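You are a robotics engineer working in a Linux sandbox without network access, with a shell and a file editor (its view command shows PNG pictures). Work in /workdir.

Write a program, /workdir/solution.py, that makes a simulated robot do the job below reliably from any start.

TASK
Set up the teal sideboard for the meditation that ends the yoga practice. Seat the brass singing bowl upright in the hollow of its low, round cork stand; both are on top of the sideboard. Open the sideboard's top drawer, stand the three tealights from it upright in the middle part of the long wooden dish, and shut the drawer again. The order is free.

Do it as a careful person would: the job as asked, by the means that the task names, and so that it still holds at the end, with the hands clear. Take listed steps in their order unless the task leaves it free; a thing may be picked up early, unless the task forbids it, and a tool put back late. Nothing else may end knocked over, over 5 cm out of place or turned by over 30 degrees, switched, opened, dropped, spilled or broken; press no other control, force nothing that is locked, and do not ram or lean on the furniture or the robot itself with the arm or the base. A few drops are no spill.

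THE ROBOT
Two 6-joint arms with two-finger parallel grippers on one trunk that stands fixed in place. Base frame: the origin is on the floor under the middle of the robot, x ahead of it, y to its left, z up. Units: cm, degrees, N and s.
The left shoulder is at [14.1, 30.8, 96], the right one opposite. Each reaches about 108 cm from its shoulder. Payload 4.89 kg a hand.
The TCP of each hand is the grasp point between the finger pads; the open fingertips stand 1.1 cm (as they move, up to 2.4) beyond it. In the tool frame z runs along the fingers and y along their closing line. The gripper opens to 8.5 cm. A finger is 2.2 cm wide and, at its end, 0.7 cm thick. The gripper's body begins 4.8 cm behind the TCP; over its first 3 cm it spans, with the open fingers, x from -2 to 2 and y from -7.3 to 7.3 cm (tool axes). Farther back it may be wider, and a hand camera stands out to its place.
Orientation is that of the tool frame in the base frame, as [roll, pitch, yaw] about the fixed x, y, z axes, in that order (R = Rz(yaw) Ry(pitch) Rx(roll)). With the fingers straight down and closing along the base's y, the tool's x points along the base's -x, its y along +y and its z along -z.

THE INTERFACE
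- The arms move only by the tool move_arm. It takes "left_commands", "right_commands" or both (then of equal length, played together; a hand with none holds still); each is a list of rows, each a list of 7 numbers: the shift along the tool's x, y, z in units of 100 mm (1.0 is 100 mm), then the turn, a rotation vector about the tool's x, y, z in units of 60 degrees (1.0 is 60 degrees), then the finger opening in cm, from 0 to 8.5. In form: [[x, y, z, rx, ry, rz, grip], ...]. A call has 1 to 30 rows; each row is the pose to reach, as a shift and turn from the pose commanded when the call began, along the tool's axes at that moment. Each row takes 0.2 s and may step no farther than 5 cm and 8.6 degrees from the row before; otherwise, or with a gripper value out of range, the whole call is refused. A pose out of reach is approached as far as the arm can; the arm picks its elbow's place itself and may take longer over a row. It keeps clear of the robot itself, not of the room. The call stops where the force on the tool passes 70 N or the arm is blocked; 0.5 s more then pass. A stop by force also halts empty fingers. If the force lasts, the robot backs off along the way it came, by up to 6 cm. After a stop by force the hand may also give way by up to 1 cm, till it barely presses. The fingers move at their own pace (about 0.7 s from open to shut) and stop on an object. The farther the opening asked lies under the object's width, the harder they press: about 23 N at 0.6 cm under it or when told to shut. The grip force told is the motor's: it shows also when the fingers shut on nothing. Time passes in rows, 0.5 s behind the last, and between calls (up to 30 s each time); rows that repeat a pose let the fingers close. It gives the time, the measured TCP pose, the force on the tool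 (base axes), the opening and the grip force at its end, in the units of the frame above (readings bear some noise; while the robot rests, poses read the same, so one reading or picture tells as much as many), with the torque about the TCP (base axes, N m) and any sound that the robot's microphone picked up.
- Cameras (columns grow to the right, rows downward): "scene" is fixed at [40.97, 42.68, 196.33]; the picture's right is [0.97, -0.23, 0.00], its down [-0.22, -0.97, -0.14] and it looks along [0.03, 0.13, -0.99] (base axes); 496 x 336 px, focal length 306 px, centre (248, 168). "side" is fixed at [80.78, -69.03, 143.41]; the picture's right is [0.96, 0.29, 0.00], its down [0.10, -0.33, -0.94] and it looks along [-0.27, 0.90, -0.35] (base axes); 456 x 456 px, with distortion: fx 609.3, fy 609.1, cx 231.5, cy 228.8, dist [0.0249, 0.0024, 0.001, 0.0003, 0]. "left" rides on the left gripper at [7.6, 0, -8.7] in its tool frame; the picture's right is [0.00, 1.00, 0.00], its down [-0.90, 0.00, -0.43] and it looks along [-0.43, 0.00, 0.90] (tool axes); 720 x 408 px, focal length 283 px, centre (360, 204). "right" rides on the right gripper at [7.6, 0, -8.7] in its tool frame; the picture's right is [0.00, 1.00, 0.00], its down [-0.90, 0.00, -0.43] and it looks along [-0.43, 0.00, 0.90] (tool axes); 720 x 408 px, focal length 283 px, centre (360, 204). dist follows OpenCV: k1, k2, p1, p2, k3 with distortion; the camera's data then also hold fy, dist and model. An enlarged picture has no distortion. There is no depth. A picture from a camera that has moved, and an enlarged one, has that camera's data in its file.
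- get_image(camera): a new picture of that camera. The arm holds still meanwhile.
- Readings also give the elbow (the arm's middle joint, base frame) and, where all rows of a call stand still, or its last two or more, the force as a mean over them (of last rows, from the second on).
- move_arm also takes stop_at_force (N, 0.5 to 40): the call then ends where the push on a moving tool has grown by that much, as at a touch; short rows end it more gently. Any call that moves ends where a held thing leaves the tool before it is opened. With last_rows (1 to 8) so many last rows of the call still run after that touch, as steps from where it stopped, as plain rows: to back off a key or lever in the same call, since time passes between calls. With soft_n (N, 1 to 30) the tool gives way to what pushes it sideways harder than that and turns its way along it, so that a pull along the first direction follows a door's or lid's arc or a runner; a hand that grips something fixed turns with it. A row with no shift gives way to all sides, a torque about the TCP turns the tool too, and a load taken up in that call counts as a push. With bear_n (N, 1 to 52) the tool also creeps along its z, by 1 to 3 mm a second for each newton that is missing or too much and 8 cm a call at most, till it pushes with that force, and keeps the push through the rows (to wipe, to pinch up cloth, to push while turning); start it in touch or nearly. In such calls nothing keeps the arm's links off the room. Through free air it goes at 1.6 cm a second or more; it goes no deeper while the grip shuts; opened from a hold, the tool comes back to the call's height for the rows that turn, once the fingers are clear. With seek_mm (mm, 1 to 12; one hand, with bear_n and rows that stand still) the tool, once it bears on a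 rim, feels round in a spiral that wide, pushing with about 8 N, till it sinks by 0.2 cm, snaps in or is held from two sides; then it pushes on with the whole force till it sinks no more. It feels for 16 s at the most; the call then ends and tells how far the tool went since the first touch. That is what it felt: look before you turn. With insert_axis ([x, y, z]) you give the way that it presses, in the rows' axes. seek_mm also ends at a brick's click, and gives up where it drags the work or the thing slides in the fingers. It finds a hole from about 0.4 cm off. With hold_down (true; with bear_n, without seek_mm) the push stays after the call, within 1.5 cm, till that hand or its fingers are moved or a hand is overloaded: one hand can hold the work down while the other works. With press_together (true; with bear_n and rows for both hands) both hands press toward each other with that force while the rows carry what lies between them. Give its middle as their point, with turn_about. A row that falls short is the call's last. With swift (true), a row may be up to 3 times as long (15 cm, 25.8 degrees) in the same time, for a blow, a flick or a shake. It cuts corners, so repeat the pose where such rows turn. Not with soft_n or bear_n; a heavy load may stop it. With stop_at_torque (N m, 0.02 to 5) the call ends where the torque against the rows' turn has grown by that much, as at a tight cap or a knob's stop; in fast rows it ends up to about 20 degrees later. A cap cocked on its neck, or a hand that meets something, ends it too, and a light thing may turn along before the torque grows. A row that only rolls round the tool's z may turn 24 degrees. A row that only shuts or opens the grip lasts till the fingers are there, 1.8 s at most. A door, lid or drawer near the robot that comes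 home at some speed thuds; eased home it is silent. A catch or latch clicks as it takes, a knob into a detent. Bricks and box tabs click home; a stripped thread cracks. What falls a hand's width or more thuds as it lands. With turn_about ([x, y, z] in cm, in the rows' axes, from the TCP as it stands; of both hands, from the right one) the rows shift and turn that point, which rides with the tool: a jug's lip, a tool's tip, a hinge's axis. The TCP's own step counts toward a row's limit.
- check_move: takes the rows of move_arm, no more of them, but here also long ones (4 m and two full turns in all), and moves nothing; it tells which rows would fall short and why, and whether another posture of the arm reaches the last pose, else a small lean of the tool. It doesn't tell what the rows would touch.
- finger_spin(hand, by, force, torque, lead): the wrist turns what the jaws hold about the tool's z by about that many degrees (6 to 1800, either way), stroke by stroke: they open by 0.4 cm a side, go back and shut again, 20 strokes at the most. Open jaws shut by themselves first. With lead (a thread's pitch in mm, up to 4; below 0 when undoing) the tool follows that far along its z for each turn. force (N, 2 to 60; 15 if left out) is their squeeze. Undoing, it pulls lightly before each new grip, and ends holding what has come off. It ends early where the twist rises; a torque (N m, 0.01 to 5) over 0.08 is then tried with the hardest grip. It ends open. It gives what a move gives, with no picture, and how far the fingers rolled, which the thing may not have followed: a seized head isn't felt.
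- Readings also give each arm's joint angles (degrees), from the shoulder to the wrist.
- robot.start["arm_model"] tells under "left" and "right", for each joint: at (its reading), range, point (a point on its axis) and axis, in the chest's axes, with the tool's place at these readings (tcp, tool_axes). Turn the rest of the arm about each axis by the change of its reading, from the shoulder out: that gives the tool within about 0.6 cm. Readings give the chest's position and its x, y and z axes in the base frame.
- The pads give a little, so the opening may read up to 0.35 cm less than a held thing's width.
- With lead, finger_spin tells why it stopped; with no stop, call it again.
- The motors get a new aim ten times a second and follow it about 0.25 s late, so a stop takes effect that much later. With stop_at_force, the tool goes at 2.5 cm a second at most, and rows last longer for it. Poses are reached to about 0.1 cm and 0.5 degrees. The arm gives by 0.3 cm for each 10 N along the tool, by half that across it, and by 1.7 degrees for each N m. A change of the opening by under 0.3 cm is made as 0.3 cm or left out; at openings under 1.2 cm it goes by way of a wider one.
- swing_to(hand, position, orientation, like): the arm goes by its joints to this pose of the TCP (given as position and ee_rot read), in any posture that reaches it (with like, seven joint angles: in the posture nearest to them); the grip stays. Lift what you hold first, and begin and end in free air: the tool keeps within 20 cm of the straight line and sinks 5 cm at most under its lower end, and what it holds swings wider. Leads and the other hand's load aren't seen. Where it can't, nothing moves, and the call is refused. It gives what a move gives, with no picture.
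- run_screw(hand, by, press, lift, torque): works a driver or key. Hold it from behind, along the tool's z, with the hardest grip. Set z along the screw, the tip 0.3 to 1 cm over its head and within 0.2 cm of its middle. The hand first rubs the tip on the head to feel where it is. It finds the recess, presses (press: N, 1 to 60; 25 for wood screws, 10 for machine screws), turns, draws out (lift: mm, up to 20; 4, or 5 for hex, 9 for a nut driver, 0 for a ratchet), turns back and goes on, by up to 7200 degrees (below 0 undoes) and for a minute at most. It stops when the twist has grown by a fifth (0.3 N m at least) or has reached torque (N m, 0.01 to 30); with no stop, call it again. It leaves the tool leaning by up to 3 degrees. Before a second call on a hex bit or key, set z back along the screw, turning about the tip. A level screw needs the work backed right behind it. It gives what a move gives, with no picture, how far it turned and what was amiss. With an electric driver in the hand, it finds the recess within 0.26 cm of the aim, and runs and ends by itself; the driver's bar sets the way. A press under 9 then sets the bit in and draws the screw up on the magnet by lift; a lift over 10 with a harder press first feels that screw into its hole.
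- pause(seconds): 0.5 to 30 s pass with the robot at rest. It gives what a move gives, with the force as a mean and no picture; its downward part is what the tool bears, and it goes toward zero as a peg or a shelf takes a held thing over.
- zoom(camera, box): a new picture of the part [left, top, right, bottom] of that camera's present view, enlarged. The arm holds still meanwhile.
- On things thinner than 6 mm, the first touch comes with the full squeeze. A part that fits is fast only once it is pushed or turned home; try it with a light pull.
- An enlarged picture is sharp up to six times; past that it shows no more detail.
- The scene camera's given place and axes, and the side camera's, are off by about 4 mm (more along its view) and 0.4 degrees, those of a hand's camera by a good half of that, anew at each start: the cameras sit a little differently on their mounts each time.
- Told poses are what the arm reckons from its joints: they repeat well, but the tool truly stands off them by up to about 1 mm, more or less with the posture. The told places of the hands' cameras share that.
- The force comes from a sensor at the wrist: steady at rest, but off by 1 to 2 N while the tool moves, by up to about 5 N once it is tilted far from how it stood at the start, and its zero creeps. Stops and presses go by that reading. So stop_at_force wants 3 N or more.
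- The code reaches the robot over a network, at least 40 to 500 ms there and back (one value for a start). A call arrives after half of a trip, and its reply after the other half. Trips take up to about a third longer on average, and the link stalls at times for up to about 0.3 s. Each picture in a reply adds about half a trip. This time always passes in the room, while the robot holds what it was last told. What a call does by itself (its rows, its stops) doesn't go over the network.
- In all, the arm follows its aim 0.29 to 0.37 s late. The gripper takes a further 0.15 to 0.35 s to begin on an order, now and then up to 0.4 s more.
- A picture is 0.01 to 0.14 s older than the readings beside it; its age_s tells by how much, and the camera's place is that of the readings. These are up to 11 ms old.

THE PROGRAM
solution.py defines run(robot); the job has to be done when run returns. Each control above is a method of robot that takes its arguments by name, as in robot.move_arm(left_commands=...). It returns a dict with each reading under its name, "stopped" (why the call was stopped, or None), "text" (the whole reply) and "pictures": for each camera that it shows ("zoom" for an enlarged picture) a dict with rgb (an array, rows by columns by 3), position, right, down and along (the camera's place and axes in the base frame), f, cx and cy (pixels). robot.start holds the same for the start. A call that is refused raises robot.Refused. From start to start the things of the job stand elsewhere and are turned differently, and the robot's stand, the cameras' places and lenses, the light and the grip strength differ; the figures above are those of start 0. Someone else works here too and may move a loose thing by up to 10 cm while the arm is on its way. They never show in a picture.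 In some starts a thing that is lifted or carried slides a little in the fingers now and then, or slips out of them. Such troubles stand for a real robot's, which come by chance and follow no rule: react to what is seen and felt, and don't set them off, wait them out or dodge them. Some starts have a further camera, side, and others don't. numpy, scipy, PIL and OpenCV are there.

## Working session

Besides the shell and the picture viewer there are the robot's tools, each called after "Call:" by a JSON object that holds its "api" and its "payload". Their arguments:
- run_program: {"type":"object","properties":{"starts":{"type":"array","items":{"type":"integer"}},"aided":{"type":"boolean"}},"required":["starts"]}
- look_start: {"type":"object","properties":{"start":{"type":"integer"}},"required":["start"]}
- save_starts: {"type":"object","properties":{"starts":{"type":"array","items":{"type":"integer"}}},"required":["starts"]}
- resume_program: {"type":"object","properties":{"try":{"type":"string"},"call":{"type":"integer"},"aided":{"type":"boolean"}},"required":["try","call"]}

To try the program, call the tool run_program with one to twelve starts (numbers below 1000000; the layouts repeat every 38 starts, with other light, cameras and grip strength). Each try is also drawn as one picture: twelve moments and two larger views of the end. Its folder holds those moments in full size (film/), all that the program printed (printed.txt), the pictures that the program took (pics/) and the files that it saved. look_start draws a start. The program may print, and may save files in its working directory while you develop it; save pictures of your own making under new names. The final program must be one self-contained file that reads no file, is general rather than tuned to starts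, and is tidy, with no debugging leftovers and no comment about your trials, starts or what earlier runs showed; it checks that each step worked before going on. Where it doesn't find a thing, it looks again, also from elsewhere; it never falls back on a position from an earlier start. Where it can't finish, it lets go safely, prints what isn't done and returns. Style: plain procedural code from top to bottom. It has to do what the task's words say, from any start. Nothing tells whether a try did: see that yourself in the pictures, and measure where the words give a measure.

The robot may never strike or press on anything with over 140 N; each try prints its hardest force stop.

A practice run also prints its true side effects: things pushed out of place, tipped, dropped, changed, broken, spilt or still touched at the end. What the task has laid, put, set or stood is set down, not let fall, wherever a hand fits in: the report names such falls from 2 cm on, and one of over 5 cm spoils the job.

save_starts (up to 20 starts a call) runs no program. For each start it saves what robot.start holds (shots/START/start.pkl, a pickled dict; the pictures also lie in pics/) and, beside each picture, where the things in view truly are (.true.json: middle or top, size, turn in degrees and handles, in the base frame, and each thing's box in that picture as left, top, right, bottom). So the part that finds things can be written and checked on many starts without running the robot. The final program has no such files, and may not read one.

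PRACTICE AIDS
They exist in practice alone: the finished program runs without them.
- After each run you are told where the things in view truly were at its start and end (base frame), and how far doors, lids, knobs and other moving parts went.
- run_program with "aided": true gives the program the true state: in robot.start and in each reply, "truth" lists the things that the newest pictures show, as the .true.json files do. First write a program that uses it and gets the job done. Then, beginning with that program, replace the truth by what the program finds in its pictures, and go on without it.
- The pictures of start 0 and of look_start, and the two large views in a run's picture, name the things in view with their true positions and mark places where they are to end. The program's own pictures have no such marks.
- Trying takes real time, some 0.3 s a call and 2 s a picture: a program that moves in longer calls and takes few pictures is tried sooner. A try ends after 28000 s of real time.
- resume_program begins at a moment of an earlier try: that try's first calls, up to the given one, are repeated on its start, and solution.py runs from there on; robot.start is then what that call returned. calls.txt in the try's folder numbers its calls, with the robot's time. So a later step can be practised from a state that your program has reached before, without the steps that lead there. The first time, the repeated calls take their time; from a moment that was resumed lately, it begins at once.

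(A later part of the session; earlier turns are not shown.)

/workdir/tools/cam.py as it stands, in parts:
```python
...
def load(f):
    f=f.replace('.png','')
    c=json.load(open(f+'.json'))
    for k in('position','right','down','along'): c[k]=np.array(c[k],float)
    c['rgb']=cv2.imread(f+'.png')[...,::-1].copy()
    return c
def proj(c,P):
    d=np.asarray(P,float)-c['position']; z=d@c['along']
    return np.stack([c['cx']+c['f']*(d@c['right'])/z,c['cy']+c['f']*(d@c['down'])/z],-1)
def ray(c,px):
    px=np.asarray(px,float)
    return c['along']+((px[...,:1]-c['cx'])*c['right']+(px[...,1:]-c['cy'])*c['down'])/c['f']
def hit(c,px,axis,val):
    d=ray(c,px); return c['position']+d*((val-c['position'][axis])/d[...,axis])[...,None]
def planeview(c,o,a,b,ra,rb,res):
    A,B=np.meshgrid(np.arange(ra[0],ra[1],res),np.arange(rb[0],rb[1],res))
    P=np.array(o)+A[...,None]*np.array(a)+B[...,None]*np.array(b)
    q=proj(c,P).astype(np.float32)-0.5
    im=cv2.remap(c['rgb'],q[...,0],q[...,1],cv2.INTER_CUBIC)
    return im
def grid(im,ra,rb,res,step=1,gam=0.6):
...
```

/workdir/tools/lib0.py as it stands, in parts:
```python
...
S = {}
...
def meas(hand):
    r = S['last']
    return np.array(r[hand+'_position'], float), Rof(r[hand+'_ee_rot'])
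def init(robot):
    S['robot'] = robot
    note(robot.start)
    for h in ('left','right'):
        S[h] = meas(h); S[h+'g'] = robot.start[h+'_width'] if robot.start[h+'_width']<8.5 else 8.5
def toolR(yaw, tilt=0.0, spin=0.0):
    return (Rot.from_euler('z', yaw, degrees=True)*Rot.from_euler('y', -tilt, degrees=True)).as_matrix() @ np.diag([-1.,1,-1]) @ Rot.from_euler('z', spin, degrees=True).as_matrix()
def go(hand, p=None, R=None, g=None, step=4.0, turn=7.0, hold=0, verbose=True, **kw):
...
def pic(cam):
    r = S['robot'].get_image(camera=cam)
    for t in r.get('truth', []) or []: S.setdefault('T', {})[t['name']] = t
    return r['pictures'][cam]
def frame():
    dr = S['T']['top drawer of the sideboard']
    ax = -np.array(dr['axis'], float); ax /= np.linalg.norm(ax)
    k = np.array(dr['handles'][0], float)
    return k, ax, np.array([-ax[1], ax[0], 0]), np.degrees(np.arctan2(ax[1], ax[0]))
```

View /workdir/view/m.png

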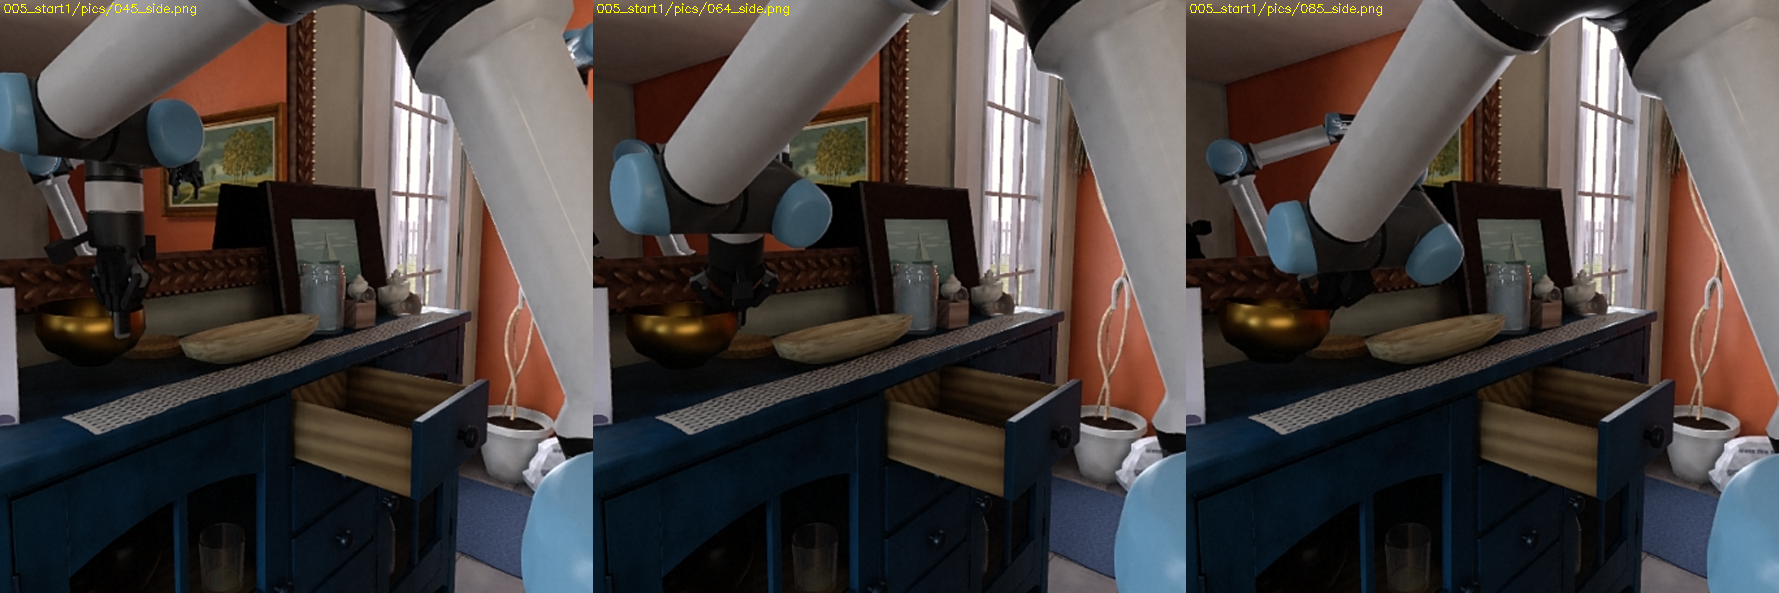

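View /workdir/view/m2.png

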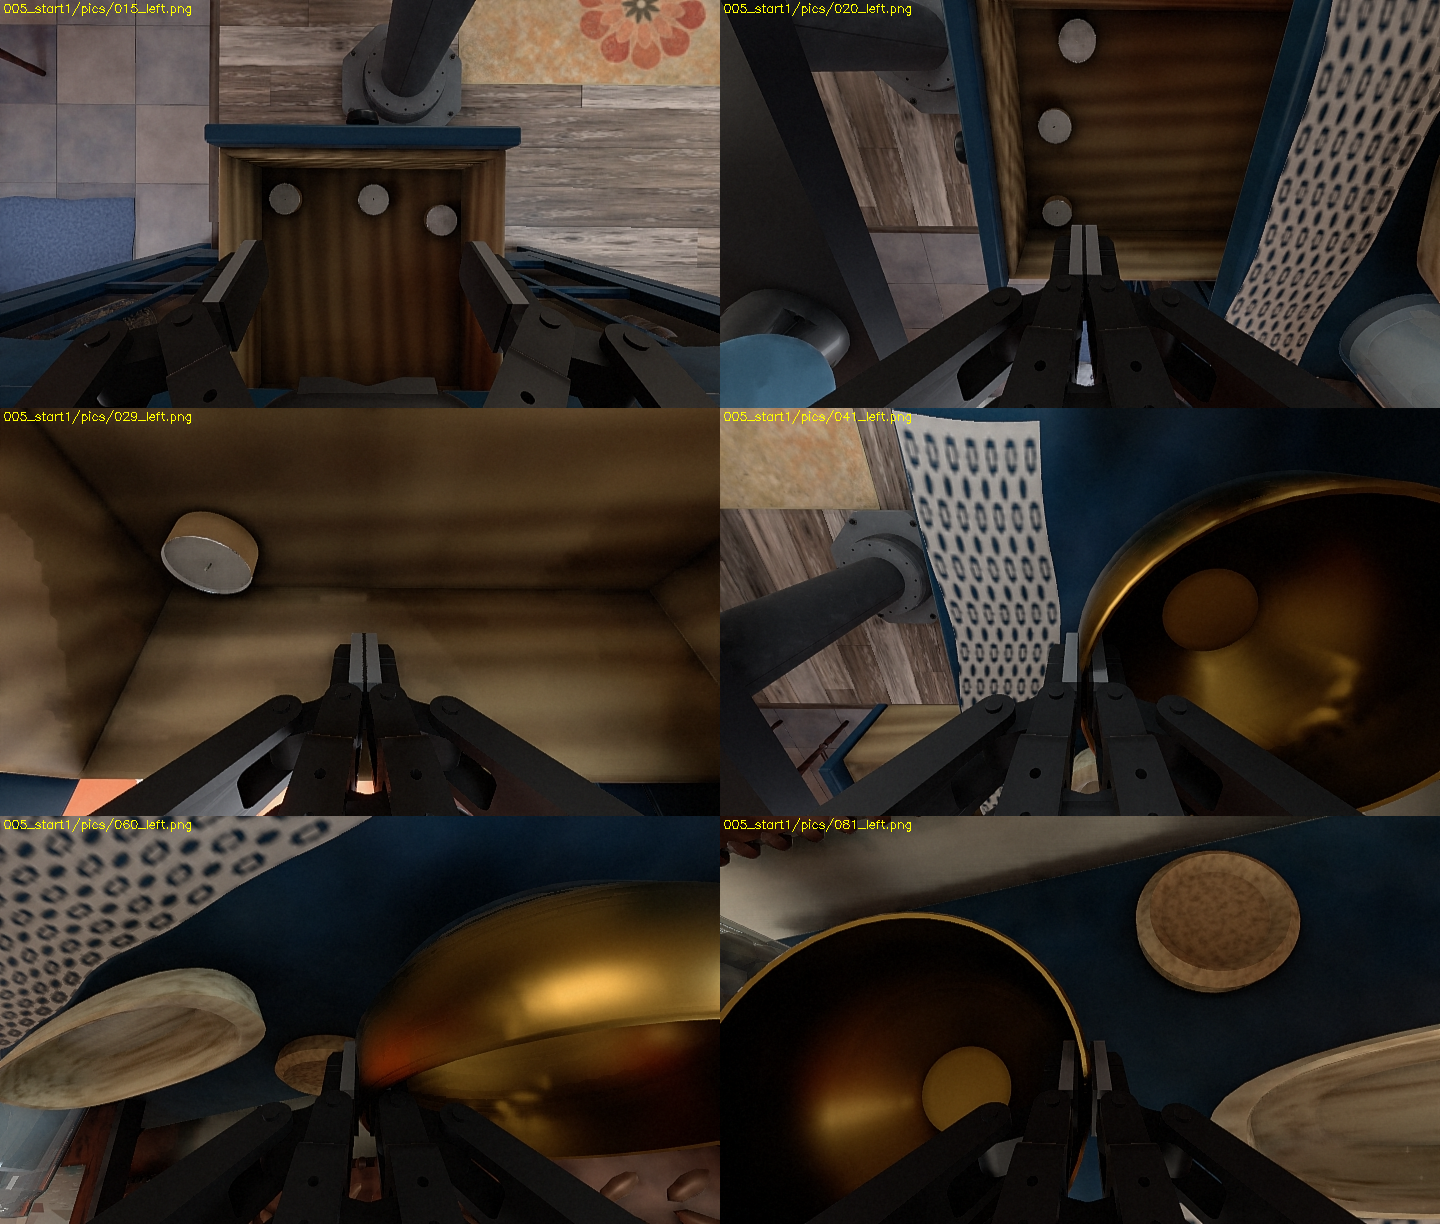

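```bash
cd /workdir; python3 - <<'E'
import sys; sys.path.insert(0,'tools')
from cam import *
R='runs/005_start1/pics/'
def tri(l):
    A=np.zeros((3,3));b=np.zeros(3)
    for n,px in l:
        c=load(R+n);d=ray(c,np.array(px));d/=np.linalg.norm(d);Q=np.eye(3)-np.outer(d,d);A+=Q;b+=Q@c['position']
    return np.round(np.linalg.solve(A,b),2)
c=load(R+'015_left'); print('floor corners',hit(c,np.array([[262,167],[464,167.]]),2,74.4))
print('wall top inner corner if y=-28',hit(c,np.array([[227,154.]]),1,-28.0), 'panel back top',hit(c,np.array([[360,141.],[360,126]]),2,86))
c=load(R+'029_left'); print('floor corner',hit(c,np.array([[171,594-408.]]),2,74.4),'top corner',hit(c,np.array([[83,778-408.],[400,782-408]]),1,-28))
print('tealight',hit(c,np.array([[207,566-408.]]),2,76))
c=load(R+'020_left'); print('top front edge',hit(c,np.array([[1302-720,10.],[1232-720,250]]),2,90.0),'runner',hit(c,np.array([[1328-720,10.]]),2,90.5))
R='runs/003_start1/pics/'
c=load(R+'010_left'); print('back edge',hit(c,np.array([[200,253.],[600,254]]),2,90.5))
c=load(R+'002_left'); print('back edge',hit(c,np.array([[100,282.]]),2,90.5),'left end',hit(c,np.array([[688,0.],[640,90]]),2,90.5))
print('mirror frame low edge',tri([('002_left',(360,340)),('010_left',(360,319))]), hit(load(R+'002_left'),np.array([[360,340.]]),0,97),hit(load(R+'010_left'),np.array([[360,319.]]),0,97),hit(load(R+'006_left'),np.array([[200,196.]]),0,97))
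E
cat tools/lib0.py > solution.py; cat >> solution.py <<'E'

def run(robot):
    init(robot)
    k, u, v, yaw = frame()
    Z = np.array([0,0,1.])
    go('left', [45, 22, 125], toolR(0,0), g=5, verbose=False)
    go('right', [45, -2, 134], toolR(90, 90), verbose=False); print(meas('right')); pic('right')
    go('left', [45, 22, 125], toolR(90,0), g=5, verbose=False); pic('right')
    go('right', [45,-40,130], toolR(0,0), verbose=False)
    go('right', [49,-67,125], toolR(0,0), verbose=False)
    d = np.array(S['T']['long dish']['top'])
    h = 'left'
    go(h, d + 20*Z - 2*u, toolR(-90,0), g=0, verbose=False); pic(h)
    go(h, d + 20*Z - 2*u, toolR(0,-15), g=0, verbose=False); pic(h)
    go(h, d + 12*Z, toolR(-90,0), g=0, verbose=False)
    for a, b in ((0,0),(0,1.2),(0,1.7),(0,2.2),(0,2.7),(0,3.2),(0,4.5),(6,0),(6,1.2),(6,1.7),(6,2.2),(9,0),(11,0),(13,0)):
        pic(h) if (a,b) in ((0,1.2),(6,0),(9,0),(0,3.2)) else None
        d = np.array(S['T']['long dish']['top'])
        p = d + a*v + b*u
        go(h, p + 8*Z, verbose=False)
        r = go(h, p + 2*Z, stop_at_force=3, step=0.2, verbose=False)
        print(a, b, 'edge', b+0.8, 'tip height', np.round(meas(h)[0]-d-2.4*Z,2), r['left_ft_force'], S['T']['long dish']['top'])
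        go(h, p + 8*Z, verbose=False)
    pic(h)
E
```

```text
floor corners [[ 39.54397848 -27.80567615  74.4       ]
 [ 39.53316117  -1.70213379  74.4       ]]
wall top inner corner if y=-28 [[ 39.42318232 -28.          83.55802835]] panel back top [[ 38.68990182 -15.09180632  86.        ]
 [ 37.36897363 -15.09283722  86.        ]]
floor corner [[ 40.102268  -28.1415347  74.4      ]] top corner [[ 40.24325395 -28.          83.77203833]
 [ 52.80948917 -28.          83.89622809]]
tealight [[ 44.50548208 -24.10766042  76.        ]]
top front edge [[ 59.30109547  -4.48551986  90.        ]
 [ 59.15503892 -20.28332378  90.        ]] runner [[60.36147206 -4.56148764 90.5       ]]
back edge [[ 96.21296221 -10.84528462  90.5       ]
 [ 96.41873149  36.8726765   90.5       ]]
back edge [[ 95.73734173 -12.59875492  90.5       ]] left end [[62.08358034 51.81351982 90.5       ]
 [68.83226529 51.90643066 90.5       ]]
mirror frame low edge [102.95  17.05  95.18] [[97.         25.91392726 98.74509924]] [[97.          8.21736897 98.62027927]] [[97.         -2.86548208 98.99278155]]
```

Call:
{"api": "run_program", "payload": {"starts": [1], "aided": true}}

```text
start 1: the program ran to its end; ended at 160 s after 69 calls; force stops 0; side effects: none; picture: runs/006_start1/film.png
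truly, at the start (base frame, cm): singing bowl middle [79.0, 26.0, 94.7], turned -90.0 degrees; bowl ring top [88.8, 8.2, 91.3], turned 111.0 degrees; top drawer of the sideboard middle [73.1, -15.0, 78.3], slid to 0.0 (shut 0.0, open 24.0); long dish top [73.2, -4.5, 91.3], turned -90.0 degrees; lace runner middle [64.8, -17.3, 90.5], its own corners [[60.4, 36.9, 90.6], [59.9, -71.0, 90.6], [68.4, -71.5, 90.6], [68.8, 36.5, 90.6]], 100% lying open; long wooden dish middle [73.2, -4.5, 93.0], turned -90.0 degrees
truly, at the end (base frame, cm): singing bowl middle [79.0, 26.0, 94.7], turned -90.0 degrees; bowl ring top [88.8, 8.2, 91.3], turned 111.0 degrees; top drawer of the sideboard middle [73.1, -15.0, 78.3], slid to 0.0 (shut 0.0, open 24.0); long dish top [73.2, -4.4, 91.3], turned -92.0 degrees; long wooden dish middle [73.2, -4.4, 93.0], turned -92.0 degrees; cork bowl stand middle [88.8, 8.2, 91.5], turned 111.0 degrees; lace runner middle [64.8, -17.3, 90.5], its own corners [[60.4, 36.9, 90.6], [59.9, -71.0, 90.6], [68.4, -71.5, 90.6], [68.8, 36.5, 90.6]], 100% lying open; ink flower tile middle [76.6, 44.5, 98.7], turned -122.0 degrees; candle glass middle [76.2, -29.2, 98.0], turned -90.0 degrees; pale blue candle middle [76.2, -29.2, 96.6], turned -90.0 degrees; white conch shell middle [72.7, -60.3, 96.8], turned -145.0 degrees; teapot lid middle [84.0, 19.6, 64.9], turned -90.0 degrees; tall glass jar middle [87.5, 46.0, 107.7], turned -90.0 degrees; second drawer of the sideboard middle [73.1, -15.0, 64.6], slid to 0.0 (shut 0.0, open 24.0); round white shell middle [72.0, -39.8, 99.9], turned -165.0 degrees; tumbler middle [69.5, 9.0, 56.6], turned -90.0 degrees
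truly, parts that move: top drawer of the sideboard slides from 0 (shut) to 240 (open) mm: 0 at the start, 0 to 0 on the way, 0 at the end; second drawer of the sideboard slides from 0 (shut) to 240 (open) mm: 0 at the start, 0 to 0 on the way, 0 at the end; middle drawer of the sideboard slides from 0 (shut) to 240 (open) mm: 0 at the start, 0 to 0 on the way, 0 at the end
(array([ 44.97,  -2.  , 133.98]), array([[-0.00202207, -0.99999185, -0.00349352],
       [-0.00284533, -0.00348776,  0.99998987],
       [-0.99999391,  0.00203199, -0.00283825]]))
['left hand out of reach, approached as far as the arm can: row 5 (row 5: joint 3 at its end (1 is at the shoulder); short by 0.2 cm and 4.0 degrees)']
0 0 edge 0.8 tip height [ 0.01  0.01 -0.03] [0.3, -1.5, 1.7] [73.2, -4.5, 91.3]
0 1.2 edge 2.0 tip height [ 1.21 -0.03 -0.03] [0.2, -1.4, 1.9] [73.2, -4.5, 91.3]
0 1.7 edge 2.5 tip height [1.66 0.   0.31] [0.1, -0.7, 1.1] [73.2, -4.5, 91.3]
0 2.2 edge 3.0 tip height [2.21 0.04 1.14] [0.5, -1.7, 0.8] [73.2, -4.5, 91.3]
0 2.7 edge 3.5 tip height [ 2.75 -0.03  4.07] [0.0, -0.3, 1.1] [73.2, -4.5, 91.3]
0 3.2 edge 4.0 tip height [3.17 0.03 4.23] [0.0, -0.9, 1.6] [73.2, -4.5, 91.3]
0 4.5 edge 5.3 tip height [4.54 0.04 4.18] [0.8, -1.3, 1.4] [73.2, -4.5, 91.3]
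6 0 edge 0.8 tip height [-0.01  5.95 -0.02] [0.4, -0.5, 1.0] [73.2, -4.5, 91.3]
6 1.2 edge 2.0 tip height [ 1.17  6.02 -0.02] [-0.3, -1.2, 0.2] [73.2, -4.5, 91.3]
6 1.7 edge 2.5 tip height [1.76 6.01 0.78] [0.5, -1.4, 1.4] [73.2, -4.5, 91.3]
6 2.2 edge 3.0 tip height [2.19 5.98 1.24] [0.7, -1.1, -0.8] [73.2, -4.5, 91.3]
9 0 edge 0.8 tip height [-0.02  9.02 -0.01] [0.2, -0.4, 1.4] [73.2, -4.5, 91.3]
11 0 edge 0.8 tip height [ 0.   10.94  0.4 ] [0.2, -1.2, 1.2] [73.2, -4.5, 91.3]
13 0 edge 0.8 tip height [ 0.   13.02  1.19] [0.2, -0.7, 1.3] [73.2, -4.4, 91.3]
```

```bash
cd /workdir; python3 - <<'E'
import sys,glob; sys.path.insert(0,'tools')
from cam import *
R='runs/006_start1/pics/'
f=sorted(glob.glob(R+'*right.png')); print(f)
a=grid(planeview(load(f[1]),[45,22,125],[-1,0,0],[0,0,-1],(-8,14),(-20,4),0.04),(-8,14),(-20,4),0.04,gam=0.45)
b=grid(planeview(load(f[2]),[45,22,125],[1,0,0],[0,0,-1],(-11,11),(-20,4),0.04),(-11,11),(-20,4),0.04,gam=0.45)
f=sorted(glob.glob(R+'*left.png')); print(load(f[2])['position'])
c=grid(planeview(load(f[2]),[73.2,-4.5,95.5],[0,1,0],[1,0,0],(-22,22),(-7,7),0.04),(-22,22),(-7,7),0.04,gam=0.7)
cv2.imwrite('view/m.png',np.vstack([np.hstack([a,b]),c]))
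E
```

```text
['runs/006_start1/pics/000_right.png', 'runs/006_start1/pics/004_right.png', 'runs/006_start1/pics/006_right.png']
[ 67.95   1.71 120.34]
```

View /workdir/view/m.png

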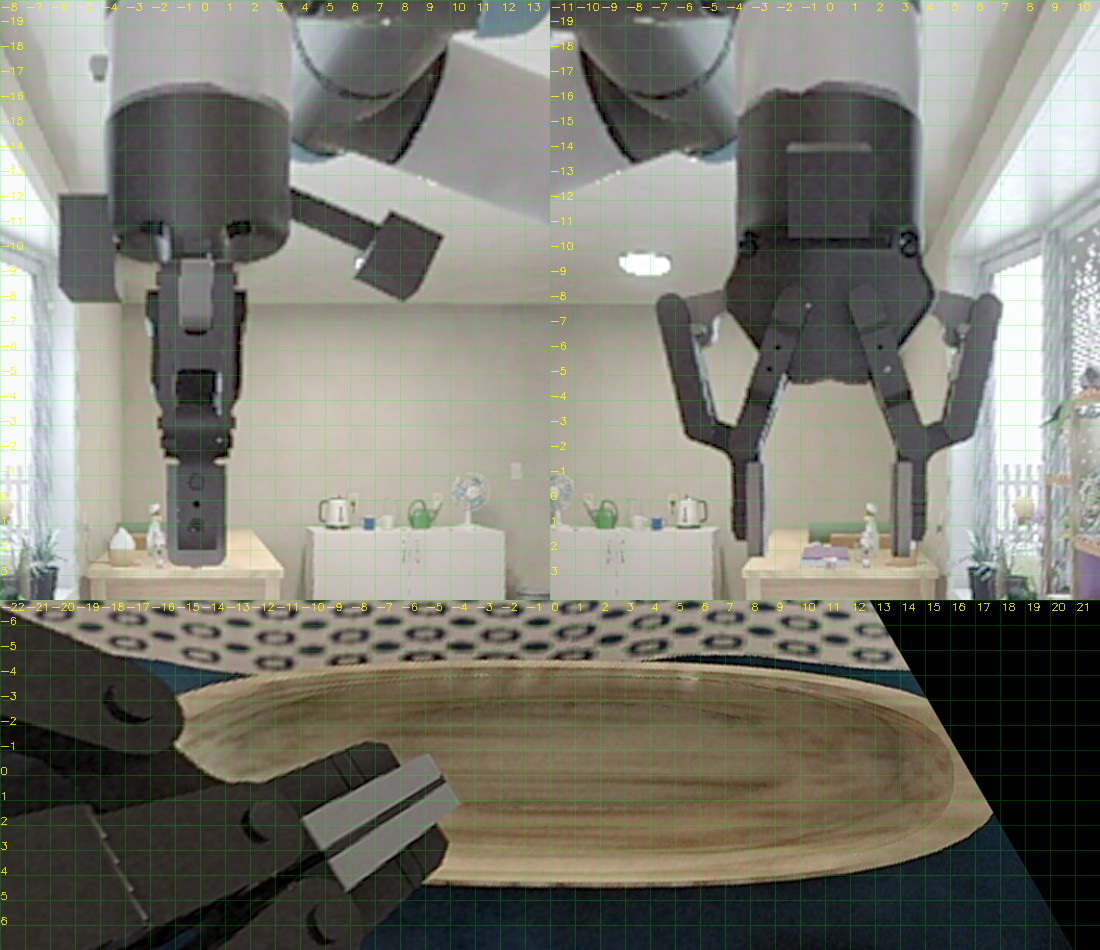

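```bash
cd /workdir; cat tools/lib0.py > solution.py; cat >> solution.py <<'E'

def run(robot):
    init(robot)
    k, u, v, yaw = frame()
    Z = np.array([0,0,1.])
    h='left'
    go('right', [49,-67,125], toolR(0,0), verbose=False)
    out=[]
    R = toolR(170,-55)
    go(h, k+10*u+10*v+35*Z, toolR(90,-10), g=0, verbose=False)
    go(h, k+20*u+5*v+32*Z, R, g=0, verbose=False)
    for z in (112, 106, 103, 100, 98, 96, 94.5):
        p = k+5*v; p[2]=z+2.4*0.574
        go(h, p+32*u, R, verbose=False)
        r = go(h, p+41*u, stop_at_force=3, step=0.35, verbose=False)
        pm, Rm = meas(h)
        c = [pm+Rm@np.array([x,0,2.4]) for x in (1.1,-1.1)]
        out.append(f'wall z{z} corners {np.round(c[0]-k*[1,1,0],1)} {np.round(c[1]-k*[1,1,0],1)} {bool(r["stopped"])}')
        go(h, p+32*u, R, verbose=False)
    go(h, k+20*u+10*v+32*Z, toolR(150,-30), verbose=False)
    for head, tilt, depth, roll in ((150,-30,2.2,0),(150,-30,2.8,0),(150,-40,2.4,0),(150,-40,3.0,0),(150,-20,2.4,0),(150,-30,3.4,0)):
        pic('scene')
        b = np.array(S['T']['singing bowl']['centre']); y0=S['T']['singing bowl']['yaw']
        R = toolR(head, tilt); rad = R[:,1]
        pad = np.array([b[0], b[1], 98.7-depth]) + 7.5*rad
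        p = pad - 0.53*R[:,2]
        go(h, p + 9*Z, R, g=3.5, verbose=False); pic(h)
        go(h, p, stop_at_force=5, verbose=False)
        go(h, g=0, verbose=False)
        r = go(h, p + 3*Z, step=0.7, verbose=False); pic(h); t=S['T']['singing bowl']
        d = np.array(t['centre'])-b-3*Z
        out.append(f"{head} {tilt} {depth}: w {r['left_width']} radial {d@rad:.2f} tang {d@np.cross(Z,rad):.2f} dz {d[2]:.2f} tilt {t['tilt']} yaw {t['yaw']-y0}")
        go(h, p - 1*Z, step=0.2, stop_at_force=4, verbose=False)
        go(h, g=3.5, verbose=False)
        go(h, p + 9*Z, verbose=False)
    print('\n'.join(out))
E
```

```text
(no output)
```

Call:
{"api": "run_program", "payload": {"starts": [7], "aided": true}}

```text
start 7: the program ran to its end; ended at 146 s after 88 calls; force stops 0; side effects: none; picture: runs/007_start7/film.png
truly, at the start (base frame, cm): singing bowl middle [79.0, 26.0, 94.7], turned -90.0 degrees; bowl ring top [87.5, 7.9, 91.3], turned 34.0 degrees; top drawer of the sideboard middle [73.1, -15.0, 78.3], slid to 0.0 (shut 0.0, open 24.0); long dish top [73.2, -4.5, 91.3], turned -90.0 degrees; lace runner middle [64.8, -17.3, 90.5], its own corners [[60.4, 36.9, 90.6], [59.9, -71.0, 90.6], [68.4, -71.5, 90.6], [68.8, 36.5, 90.6]], 100% lying open; round white shell middle [72.0, -39.8, 99.9], turned -165.0 degrees
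truly, at the end (base frame, cm): singing bowl middle [73.0, 23.7, 94.7], turned -55.0 degrees; bowl ring top [87.5, 7.9, 91.3], turned 34.0 degrees; top drawer of the sideboard middle [73.1, -15.0, 78.3], slid to 0.0 (shut 0.0, open 24.0); long dish top [73.2, -4.5, 91.3], turned -90.0 degrees; cork bowl stand middle [87.5, 7.9, 91.5], turned 34.0 degrees; long wooden dish middle [73.2, -4.5, 93.0], turned -90.0 degrees; ink flower tile middle [76.6, 44.5, 98.7], turned -122.0 degrees; tall glass jar middle [87.5, 46.0, 107.7], turned -90.0 degrees; lace runner middle [64.8, -17.3, 90.5], its own corners [[60.4, 36.9, 90.6], [59.9, -71.0, 90.6], [68.4, -71.5, 90.6], [68.8, 36.5, 90.6]], 100% lying open; white conch shell middle [72.7, -60.3, 96.8], turned -145.0 degrees; cork lid middle [87.5, 46.0, 126.6], turned -90.0 degrees; blue speckled glass ball middle [87.5, 46.0, 133.9], turned -90.0 degrees; round white shell middle [72.0, -39.8, 99.9], turned -165.0 degrees
truly, parts that move: top drawer of the sideboard slides from 0 (shut) to 240 (open) mm: 0 at the start, 0 to 0 on the way, 0 at the end; second drawer of the sideboard slides from 0 (shut) to 240 (open) mm: 0 at the start, 0 to 0 on the way, 0 at the end; left glass door of the sideboard turns from 0 (shut) to 105 (open) degrees: 0 at the start, 0 to 0 on the way, 0 at the end
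of reach, approached as far as the arm can: row 1 (row 1: joint 6 at its end (1 is at the shoulder); short by 1.6 cm and 5.0 degrees)']
['left hand out of reach, approached as far as the arm can: row 1 (row 1: joint 6 at its end (1 is at the shoulder); short by 1.9 cm and 5.0 degrees)']
['left hand out of reach, approached as far as the arm can: row 1 (row 1: joint 6 at its end (1 is at the shoulder); short by 2.2 cm and 5.0 degrees)']
['left hand out of reach, approached as far as the arm can: row 1 (row 1: joint 6 at its end (1 is at the shoulder); short by 2.3 cm and 5.0 degrees)']
['left hand out of reach, approached as far as the arm can: row 1 (row 1: joint 6 at its end (1 is at the shoulder); short by 2.1 cm and 5.0 degrees)']
['left hand out of reach, approached as far as the arm can: row 1 (row 1: joint 6 at its end (1 is at the shoulder); short by 2.4 cm and 5.0 degrees)']
['left hand out of reach, approached as far as the arm can: row 1 (row 1: joint 6 at its end (1 is at the shoulder); short by 2.0 cm and 5.0 degrees)']
['left hand out of reach, approached as far as the arm can: row 1 (row 1: joint 6 at its end (1 is at the shoulder); short by 2.3 cm and 5.0 degrees)']
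['left hand out of reach, approached as far as the arm can: row 1 (row 1: joint 6 at its end (1 is at the shoulder); short by 2.0 cm and 5.0 degrees)']
['left hand out of reach, approached as far as the arm can: row 1 (row 1: joint 6 at its end (1 is at the shoulder); short by 2.1 cm and 5.0 degrees)']
['left hand out of reach, approached as far as the arm can: row 1 (row 1: joint 6 at its end (1 is at the shoulder); short by 1.8 cm and 5.0 degrees)']
wall z112 corners [ 37.6   4.3 112.3] [ 36.4   5.1 110.7] False
wall z106 corners [ 38.5   4.3 110.8] [ 37.3   5.1 109.1] True
wall z103 corners [ 38.    4.5 110.2] [ 36.8   5.3 108.5] True
wall z100 corners [ 37.    4.6 109.5] [ 35.9   5.3 107.7] True
wall z98 corners [ 36.3   5.  107.5] [ 35.1   5.7 105.8] True
wall z96 corners [ 36.3   5.1 105.3] [ 35.2   5.8 103.6] True
wall z94.5 corners [ 36.3   5.2 103.1] [ 35.2   5.9 101.3] True
150 -30 2.2: w 0.88 radial 0.40 tang -0.69 dz -1.00 tilt 7 yaw 6.0
150 -30 2.8: w 1.07 radial 0.59 tang -0.82 dz -0.90 tilt 6 yaw 8.0
150 -40 2.4: w 1.05 radial 0.58 tang -1.40 dz -1.10 tilt 6 yaw 12.0
150 -40 3.0: w 0.88 radial 0.20 tang -0.35 dz -1.30 tilt 4 yaw 3.0
150 -20 2.4: w 1.07 radial 0.55 tang -0.95 dz -1.10 tilt 9 yaw 8.0
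150 -30 3.4: w 1.32 radial 0.59 tang -0.82 dz -0.80 tilt 5 yaw 7.0
```

```bash
cd /workdir; python3 - <<'E'
import sys,glob; sys.path.insert(0,'tools')
from cam import *
ims=[]
for f,y0 in (('runs/003_start1/pics/010_left',-12),('runs/003_start1/pics/006_left',-12),('runs/003_start1/pics/002_left',-12),('runs/003_start1/pics/014_right',-12)):
    c=load(f); print(c['position'])
    ims.append(grid(planeview(c,[97,0,0],[0,1,0],[0,0,-1],(0,22),(-114,-86),0.06),(0,22),(-114,-86),0.06,step=2,gam=0.5))
cv2.imwrite('view/m.png',np.hstack(ims))
E
```

```text
[ 71.84   8.25 114.47]
[46.24 26.01 95.56]
[ 62.08  26.03 117.88]
[ 31.73 -14.97 104.84]
```

View /workdir/view/m.png

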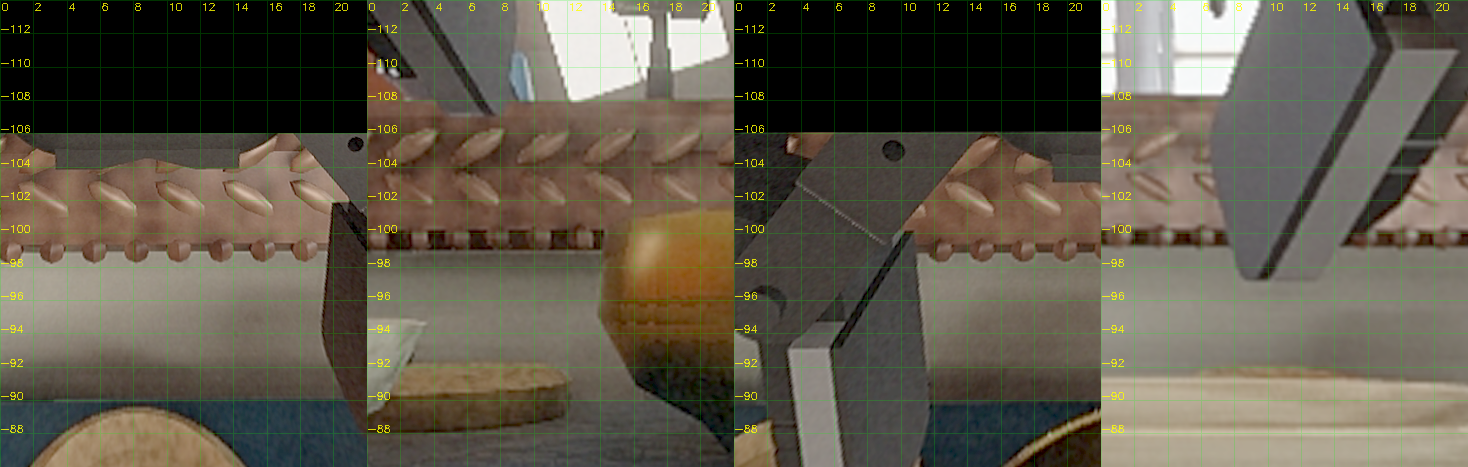

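```bash
cd /workdir; cat tools/lib0.py > solution.py; cat >> solution.py <<'E'

def run(robot):
    init(robot)
    k, u, v, yaw = frame()
    Z = np.array([0,0,1.])
    h='left'
    go('right', [49,-67,125], toolR(0,0), verbose=False)
    out=[]
    go(h, k+10*u+35*v+35*Z, toolR(90,-10), g=3.5, verbose=False)
    b = np.array(S['T']['singing bowl']['centre'])
    R = toolR(145, -30); rad = R[:,1]
    p = np.array([b[0], b[1], 98.7-1.7]) + 7.5*rad - 0.53*R[:,2]
    go(h, p + 9*Z, R, g=3.5, verbose=False); pic(h)
    go(h, p, stop_at_force=5, verbose=False)
    go(h, g=0, verbose=False)
    def rep(n, r):
        pic(h); t=S['T']['singing bowl']
        out.append(f"{n}: bowl {np.round(np.array(t['centre'])-k*[1,1,0],1)} tilt {t['tilt']} tcp {np.round(meas(h)[0]-p,2)} F {r['left_ft_force']} w {r['left_width']} stopped {bool(r['stopped'])}")
    r = go(h, p + 0.4*Z, step=0.7, verbose=False); rep('lifted', r)
    for dz in (0.4, 1.4, 2.0, 3.0, 6.0, 12.0):
        go(h, p + dz*Z + 6*u, verbose=False)
        r = go(h, p + dz*Z + 14*u, stop_at_force=4, step=0.27, verbose=False); rep(f'forward {dz}', r)
        go(h, p + dz*Z + 6*u, verbose=False)
    go(h, p + 0.4*Z + 6*u, verbose=False)
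    go(h, p + 0.4*Z + 10.5*u, stop_at_force=4, step=0.27, verbose=False)
    r = go(h, meas(h)[0] + 4*Z, stop_at_force=4, step=0.15, verbose=False); rep('up', r)
    go(h, meas(h)[0] - 0.3*Z - 6*u, verbose=False)
    print('\n'.join(out))
E
```

```text
(no output)
```

Call:
{"api": "run_program", "payload": {"starts": [7], "aided": true}}

```text
start 7: the program ran to its end; ended at 76 s after 37 calls; force stops 0; side effects: none; picture: runs/008_start7/film.png
truly, at the start (base frame, cm): singing bowl middle [79.0, 26.0, 94.7], turned -90.0 degrees; bowl ring top [87.5, 7.9, 91.3], turned 34.0 degrees; top drawer of the sideboard middle [73.1, -15.0, 78.3], slid to 0.0 (shut 0.0, open 24.0); long dish top [73.2, -4.5, 91.3], turned -90.0 degrees; lace runner middle [64.8, -17.3, 90.5], its own corners [[60.4, 36.9, 90.6], [59.9, -71.0, 90.6], [68.4, -71.5, 90.6], [68.8, 36.5, 90.6]], 100% lying open; round white shell middle [72.0, -39.8, 99.9], turned -165.0 degrees
truly, at the end (base frame, cm): singing bowl middle [88.0, 28.3, 94.7], turned -66.0 degrees; bowl ring top [87.5, 7.9, 91.3], turned 34.0 degrees; top drawer of the sideboard middle [73.1, -15.0, 78.3], slid to 0.0 (shut 0.0, open 24.0); long dish top [73.2, -4.5, 91.3], turned -90.0 degrees; cork bowl stand middle [87.5, 7.9, 91.5], turned 34.0 degrees; ink flower tile middle [76.6, 44.5, 98.7], turned -122.0 degrees; long wooden dish middle [73.2, -4.5, 93.0], turned -90.0 degrees; tall glass jar middle [87.5, 46.0, 107.7], turned -90.0 degrees; cork lid middle [87.5, 46.0, 126.6], turned -90.0 degrees; white conch shell middle [72.7, -60.3, 96.8], turned -145.0 degrees; lace runner middle [64.8, -17.3, 90.5], its own corners [[60.4, 36.9, 90.6], [59.9, -71.0, 90.6], [68.4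, -71.5, 90.6], [68.8, 36.5, 90.6]], 100% lying open; blue speckled glass ball middle [87.5, 46.0, 133.9], turned -90.0 degrees; round white shell middle [72.0, -39.8, 99.9], turned -165.0 degrees
truly, parts that move: top drawer of the sideboard slides from 0 (shut) to 240 (open) mm: 0 at the start, 0 to 0 on the way, 0 at the end
lifted: bowl [26.9 41.9 94.7] tilt 0 tcp [-0.02  0.04  0.4 ] F [-0.4, 2.7, 0.0] w 0.0 stopped False
forward 0.4: bowl [27.3 42.2 94.7] tilt 0 tcp [6.74 0.   0.43] F [-1.3, 2.2, 0.4] w 0.0 stopped True
forward 1.4: bowl [27.9 42.7 94.7] tilt 0 tcp [8.32 0.07 1.4 ] F [-0.3, 2.1, -0.7] w 0.0 stopped True
forward 2.0: bowl [28.4 43.1 94.7] tilt 0 tcp [ 9.82 -0.09  1.99] F [0.1, 2.8, -0.3] w 0.0 stopped True
forward 3.0: bowl [28.6 43.2 94.7] tilt 0 tcp [11.22  0.    3.02] F [-0.3, 1.2, 0.3] w 0.0 stopped True
forward 6.0: bowl [28.6 43.2 94.7] tilt 0 tcp [ 1.408e+01 -1.000e-02  5.950e+00] F [-0.4, 1.5, -0.6] w 0.0 stopped False
forward 12.0: bowl [28.6 43.2 94.7] tilt 0 tcp [ 1.409e+01 -1.000e-02  1.193e+01] F [-1.0, 2.1, -0.7] w 0.0 stopped False
up: bowl [28.8 43.3 94.7] tilt 0 tcp [9.76 0.05 4.4 ] F [0.2, 2.7, -1.6] w 0.0 stopped False
```

```bash
cd /workdir; python3 - <<'E'
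import sys,glob; sys.path.insert(0,'tools')
from cam import *
f=sorted(glob.glob('runs/008_start7/pics/*left.png')); print(f[:3])
c=load(f[1]); im=c['rgb'][...,::-1].copy(); t=np.linspace(0,6.28,90)
for q in proj(c,np.stack([79+7.4*np.cos(t),26+7.4*np.sin(t),98.7+0*t],-1)): cv2.circle(im,(int(q[0]),int(q[1])),1,(0,255,0),-1)
cv2.imwrite('view/m.png',im)
E
```

```text
['runs/008_start7/pics/000_left.png', 'runs/008_start7/pics/005_left.png', 'runs/008_start7/pics/010_left.png']
```

View /workdir/view/m.png

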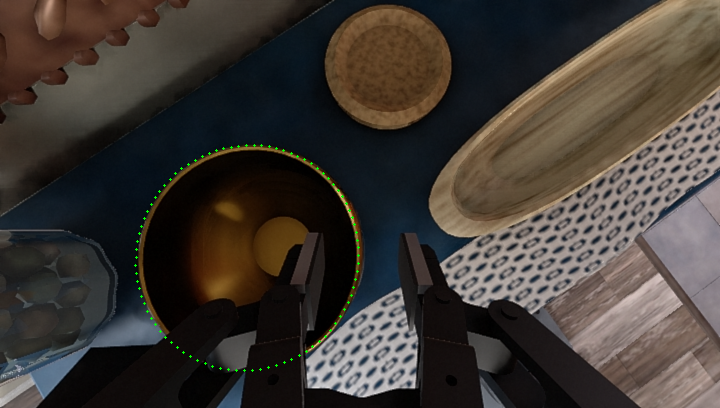

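Call:
{"api": "run_program", "payload": {"starts": [1], "aided": true}}

```text
start 1: the program ran to its end; ended at 72 s after 37 calls; force stops 0; side effects: singing bowl is still touched; picture: runs/009_start1/film.png
truly, at the start (base frame, cm): singing bowl middle [79.0, 26.0, 94.7], turned -90.0 degrees; bowl ring top [88.8, 8.2, 91.3], turned 111.0 degrees; top drawer of the sideboard middle [73.1, -15.0, 78.3], slid to 0.0 (shut 0.0, open 24.0); long dish top [73.2, -4.5, 91.3], turned -90.0 degrees; lace runner middle [64.8, -17.3, 90.5], its own corners [[60.4, 36.9, 90.6], [59.9, -71.0, 90.6], [68.4, -71.5, 90.6], [68.8, 36.5, 90.6]], 100% lying open; long wooden dish middle [73.2, -4.5, 93.0], turned -90.0 degrees
truly, at the end (base frame, cm): singing bowl middle [83.0, 26.0, 95.0], turned -86.0 degrees; bowl ring top [88.8, 8.2, 91.3], turned 111.0 degrees; top drawer of the sideboard middle [73.1, -15.0, 78.3], slid to 0.0 (shut 0.0, open 24.0); long dish top [73.2, -4.5, 91.3], turned -90.0 degrees; cork bowl stand middle [88.8, 8.2, 91.5], turned 111.0 degrees; ink flower tile middle [76.6, 44.5, 98.7], turned -122.0 degrees; long wooden dish middle [73.2, -4.5, 93.0], turned -90.0 degrees; tall glass jar middle [87.5, 46.0, 107.7], turned -90.0 degrees; teapot lid middle [84.0, 19.6, 64.9], turned -90.0 degrees; white conch shell middle [72.7, -60.3, 96.8], turned -145.0 degrees; lace runner middle [64.8, -17.3, 90.5], its own corners [[60.4, 36.9, 90.6], [59.9, -71.0, 90.6], [68.4, -71.5, 90.6], [68.8, 36.5, 90.6]], 100% lying open; teapot middle [84.0, 20.0, 57.9], turned -90.0 degrees; round white shell middle [72.0, -39.8, 99.9], turned -165.0 degrees
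truly, parts that move: top drawer of the sideboard slides from 0 (shut) to 240 (open) mm: 0 at the start, 0 to 0 on the way, 0 at the end
lifted: bowl [19.3 41.2 94.7] tilt 1 tcp [0.01 0.06 0.21] F [2.2, -1.2, -2.4] w 0.61 stopped False
forward 0.4: bowl [33.1 41.2 94.8] tilt 1 tcp [13.82  0.05  0.36] F [0.4, -2.5, -5.1] w 0.61 stopped True
forward 1.4: bowl [29.  41.2 95.9] tilt 1 tcp [9.73 0.01 1.38] F [0.2, -1.2, -5.5] w 0.61 stopped True
forward 2.0: bowl [29.  41.1 96.6] tilt 1 tcp [ 9.67 -0.01  2.1 ] F [0.7, -1.8, -5.3] w 0.61 stopped True
forward 3.0: bowl [28.9 41.2 97.4] tilt 1 tcp [9.6  0.05 2.88] F [1.0, -2.0, -6.0] w 0.61 stopped True
forward 6.0: bowl [ 28.8  41.1 100.5] tilt 1 tcp [ 9.5  -0.02  6.02] F [-0.1, -1.8, -5.0] w 0.61 stopped True
forward 12.0: bowl [ 28.8  41.1 106.6] tilt 1 tcp [ 9.48  0.   12.07] F [1.2, -2.4, -5.1] w 0.61 stopped True
up: bowl [29.9 41.1 95.3] tilt 1 tcp [10.57 -0.09  0.9 ] F [2.1, -1.3, -6.5] w 0.61 stopped True
```

```bash
cd /workdir; cat > tools/shots.py <<'E'
import pickle,json,glob,numpy as np
def shot(s):
    d=pickle.load(open(f'/workdir/shots/{s}/start.pkl','rb'))
    T={}
    for f in glob.glob(f'/workdir/shots/{s}/pics/*.true.json'):
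        for t in json.load(open(f))['things']: T[t['name']]=t
    dr=T['top drawer of the sideboard']; k=np.array(dr['handles'][0]); u=-np.array(dr['axis']); u/=np.linalg.norm(u); v=np.array([-u[1],u[0],0])
    return d,T,k,u,v
E
python3 - <<'E'
import sys; sys.path.insert(0,'tools')
from cam import *; from shots import *
tiles=[];st={}
for s in range(38):
    d,T,k,u,v=shot(s); c=d['pictures']['scene']
    im=planeview(c,[k[0],k[1],90.5],-v,-u,(-70,40),(-50,15),0.4)
    if s%4==0 or s in(15,35): 
        f=cv2.GaussianBlur(im.astype(np.float32),(0,0),0.8)
        W=np.log((f[...,0]+6)/(f[...,2]+6))
        tiles.append(np.vstack([im[...,::-1],cv2.applyColorMap(np.clip(128+W*100,0,255).astype(np.uint8),cv2.COLORMAP_JET)]))
    def col(p,r=1.5,z=None):
        p=np.array(p,float)
        if z: p[2]=z
        a=planeview(c,p,u,v,(-r,r),(-r,r),0.3).reshape(-1,3).mean(0); return [*a,np.log((a[0]+6)/(a[2]+6))]
    for n,p in dict(teal=k+u*24+v*0+[0,0,10.5],lace=k+u*5+v*35+[0,0,10.5],dish=T['long dish']['top'],stand=T['bowl ring']['top'],floor=k-u*25+v*20-[0,0,80]).items(): st.setdefault(n,[]).append(col(p))
    st.setdefault('bowl',[]).append(col(T['singing bowl']['centre'],4,98))
for n,a in st.items(): a=np.array(a); print(n,np.round(a.min(0),2),np.round(np.median(a,0),2),np.round(a.max(0),2))
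cv2.imwrite('view/m.png',np.vstack([np.hstack(tiles[:6]),np.hstack(tiles[6:12])]))
E
```

```text
teal [ 5.56  8.99 13.99 -0.77] [ 9.05 15.34 22.36 -0.61] [16.73 24.39 31.14 -0.49]
lace [ 9.392e+01  8.995e+01  8.761e+01 -4.000e-02] [1.1816e+02 1.1458e+02 1.1235e+02 5.0000e-02] [1.4435e+02 1.3801e+02 1.3728e+02 1.2000e-01]
dish [57.56 48.29 31.54  0.39] [91.66 74.08 51.9   0.49] [113.63  93.97  67.17   0.61]
stand [58.28 36.52 17.47  0.81] [78.38 51.18 27.04  0.91] [98.2  66.23 35.84  1.07]
floor [0. 0. 0. 0.] [115.62 100.04  93.53   0.18] [141.64 123.1  115.4    0.26]
bowl [26.52 12.71  2.62  1.19] [37.82 18.12  3.85  1.5 ] [53.7  29.87  7.55  1.62]
```

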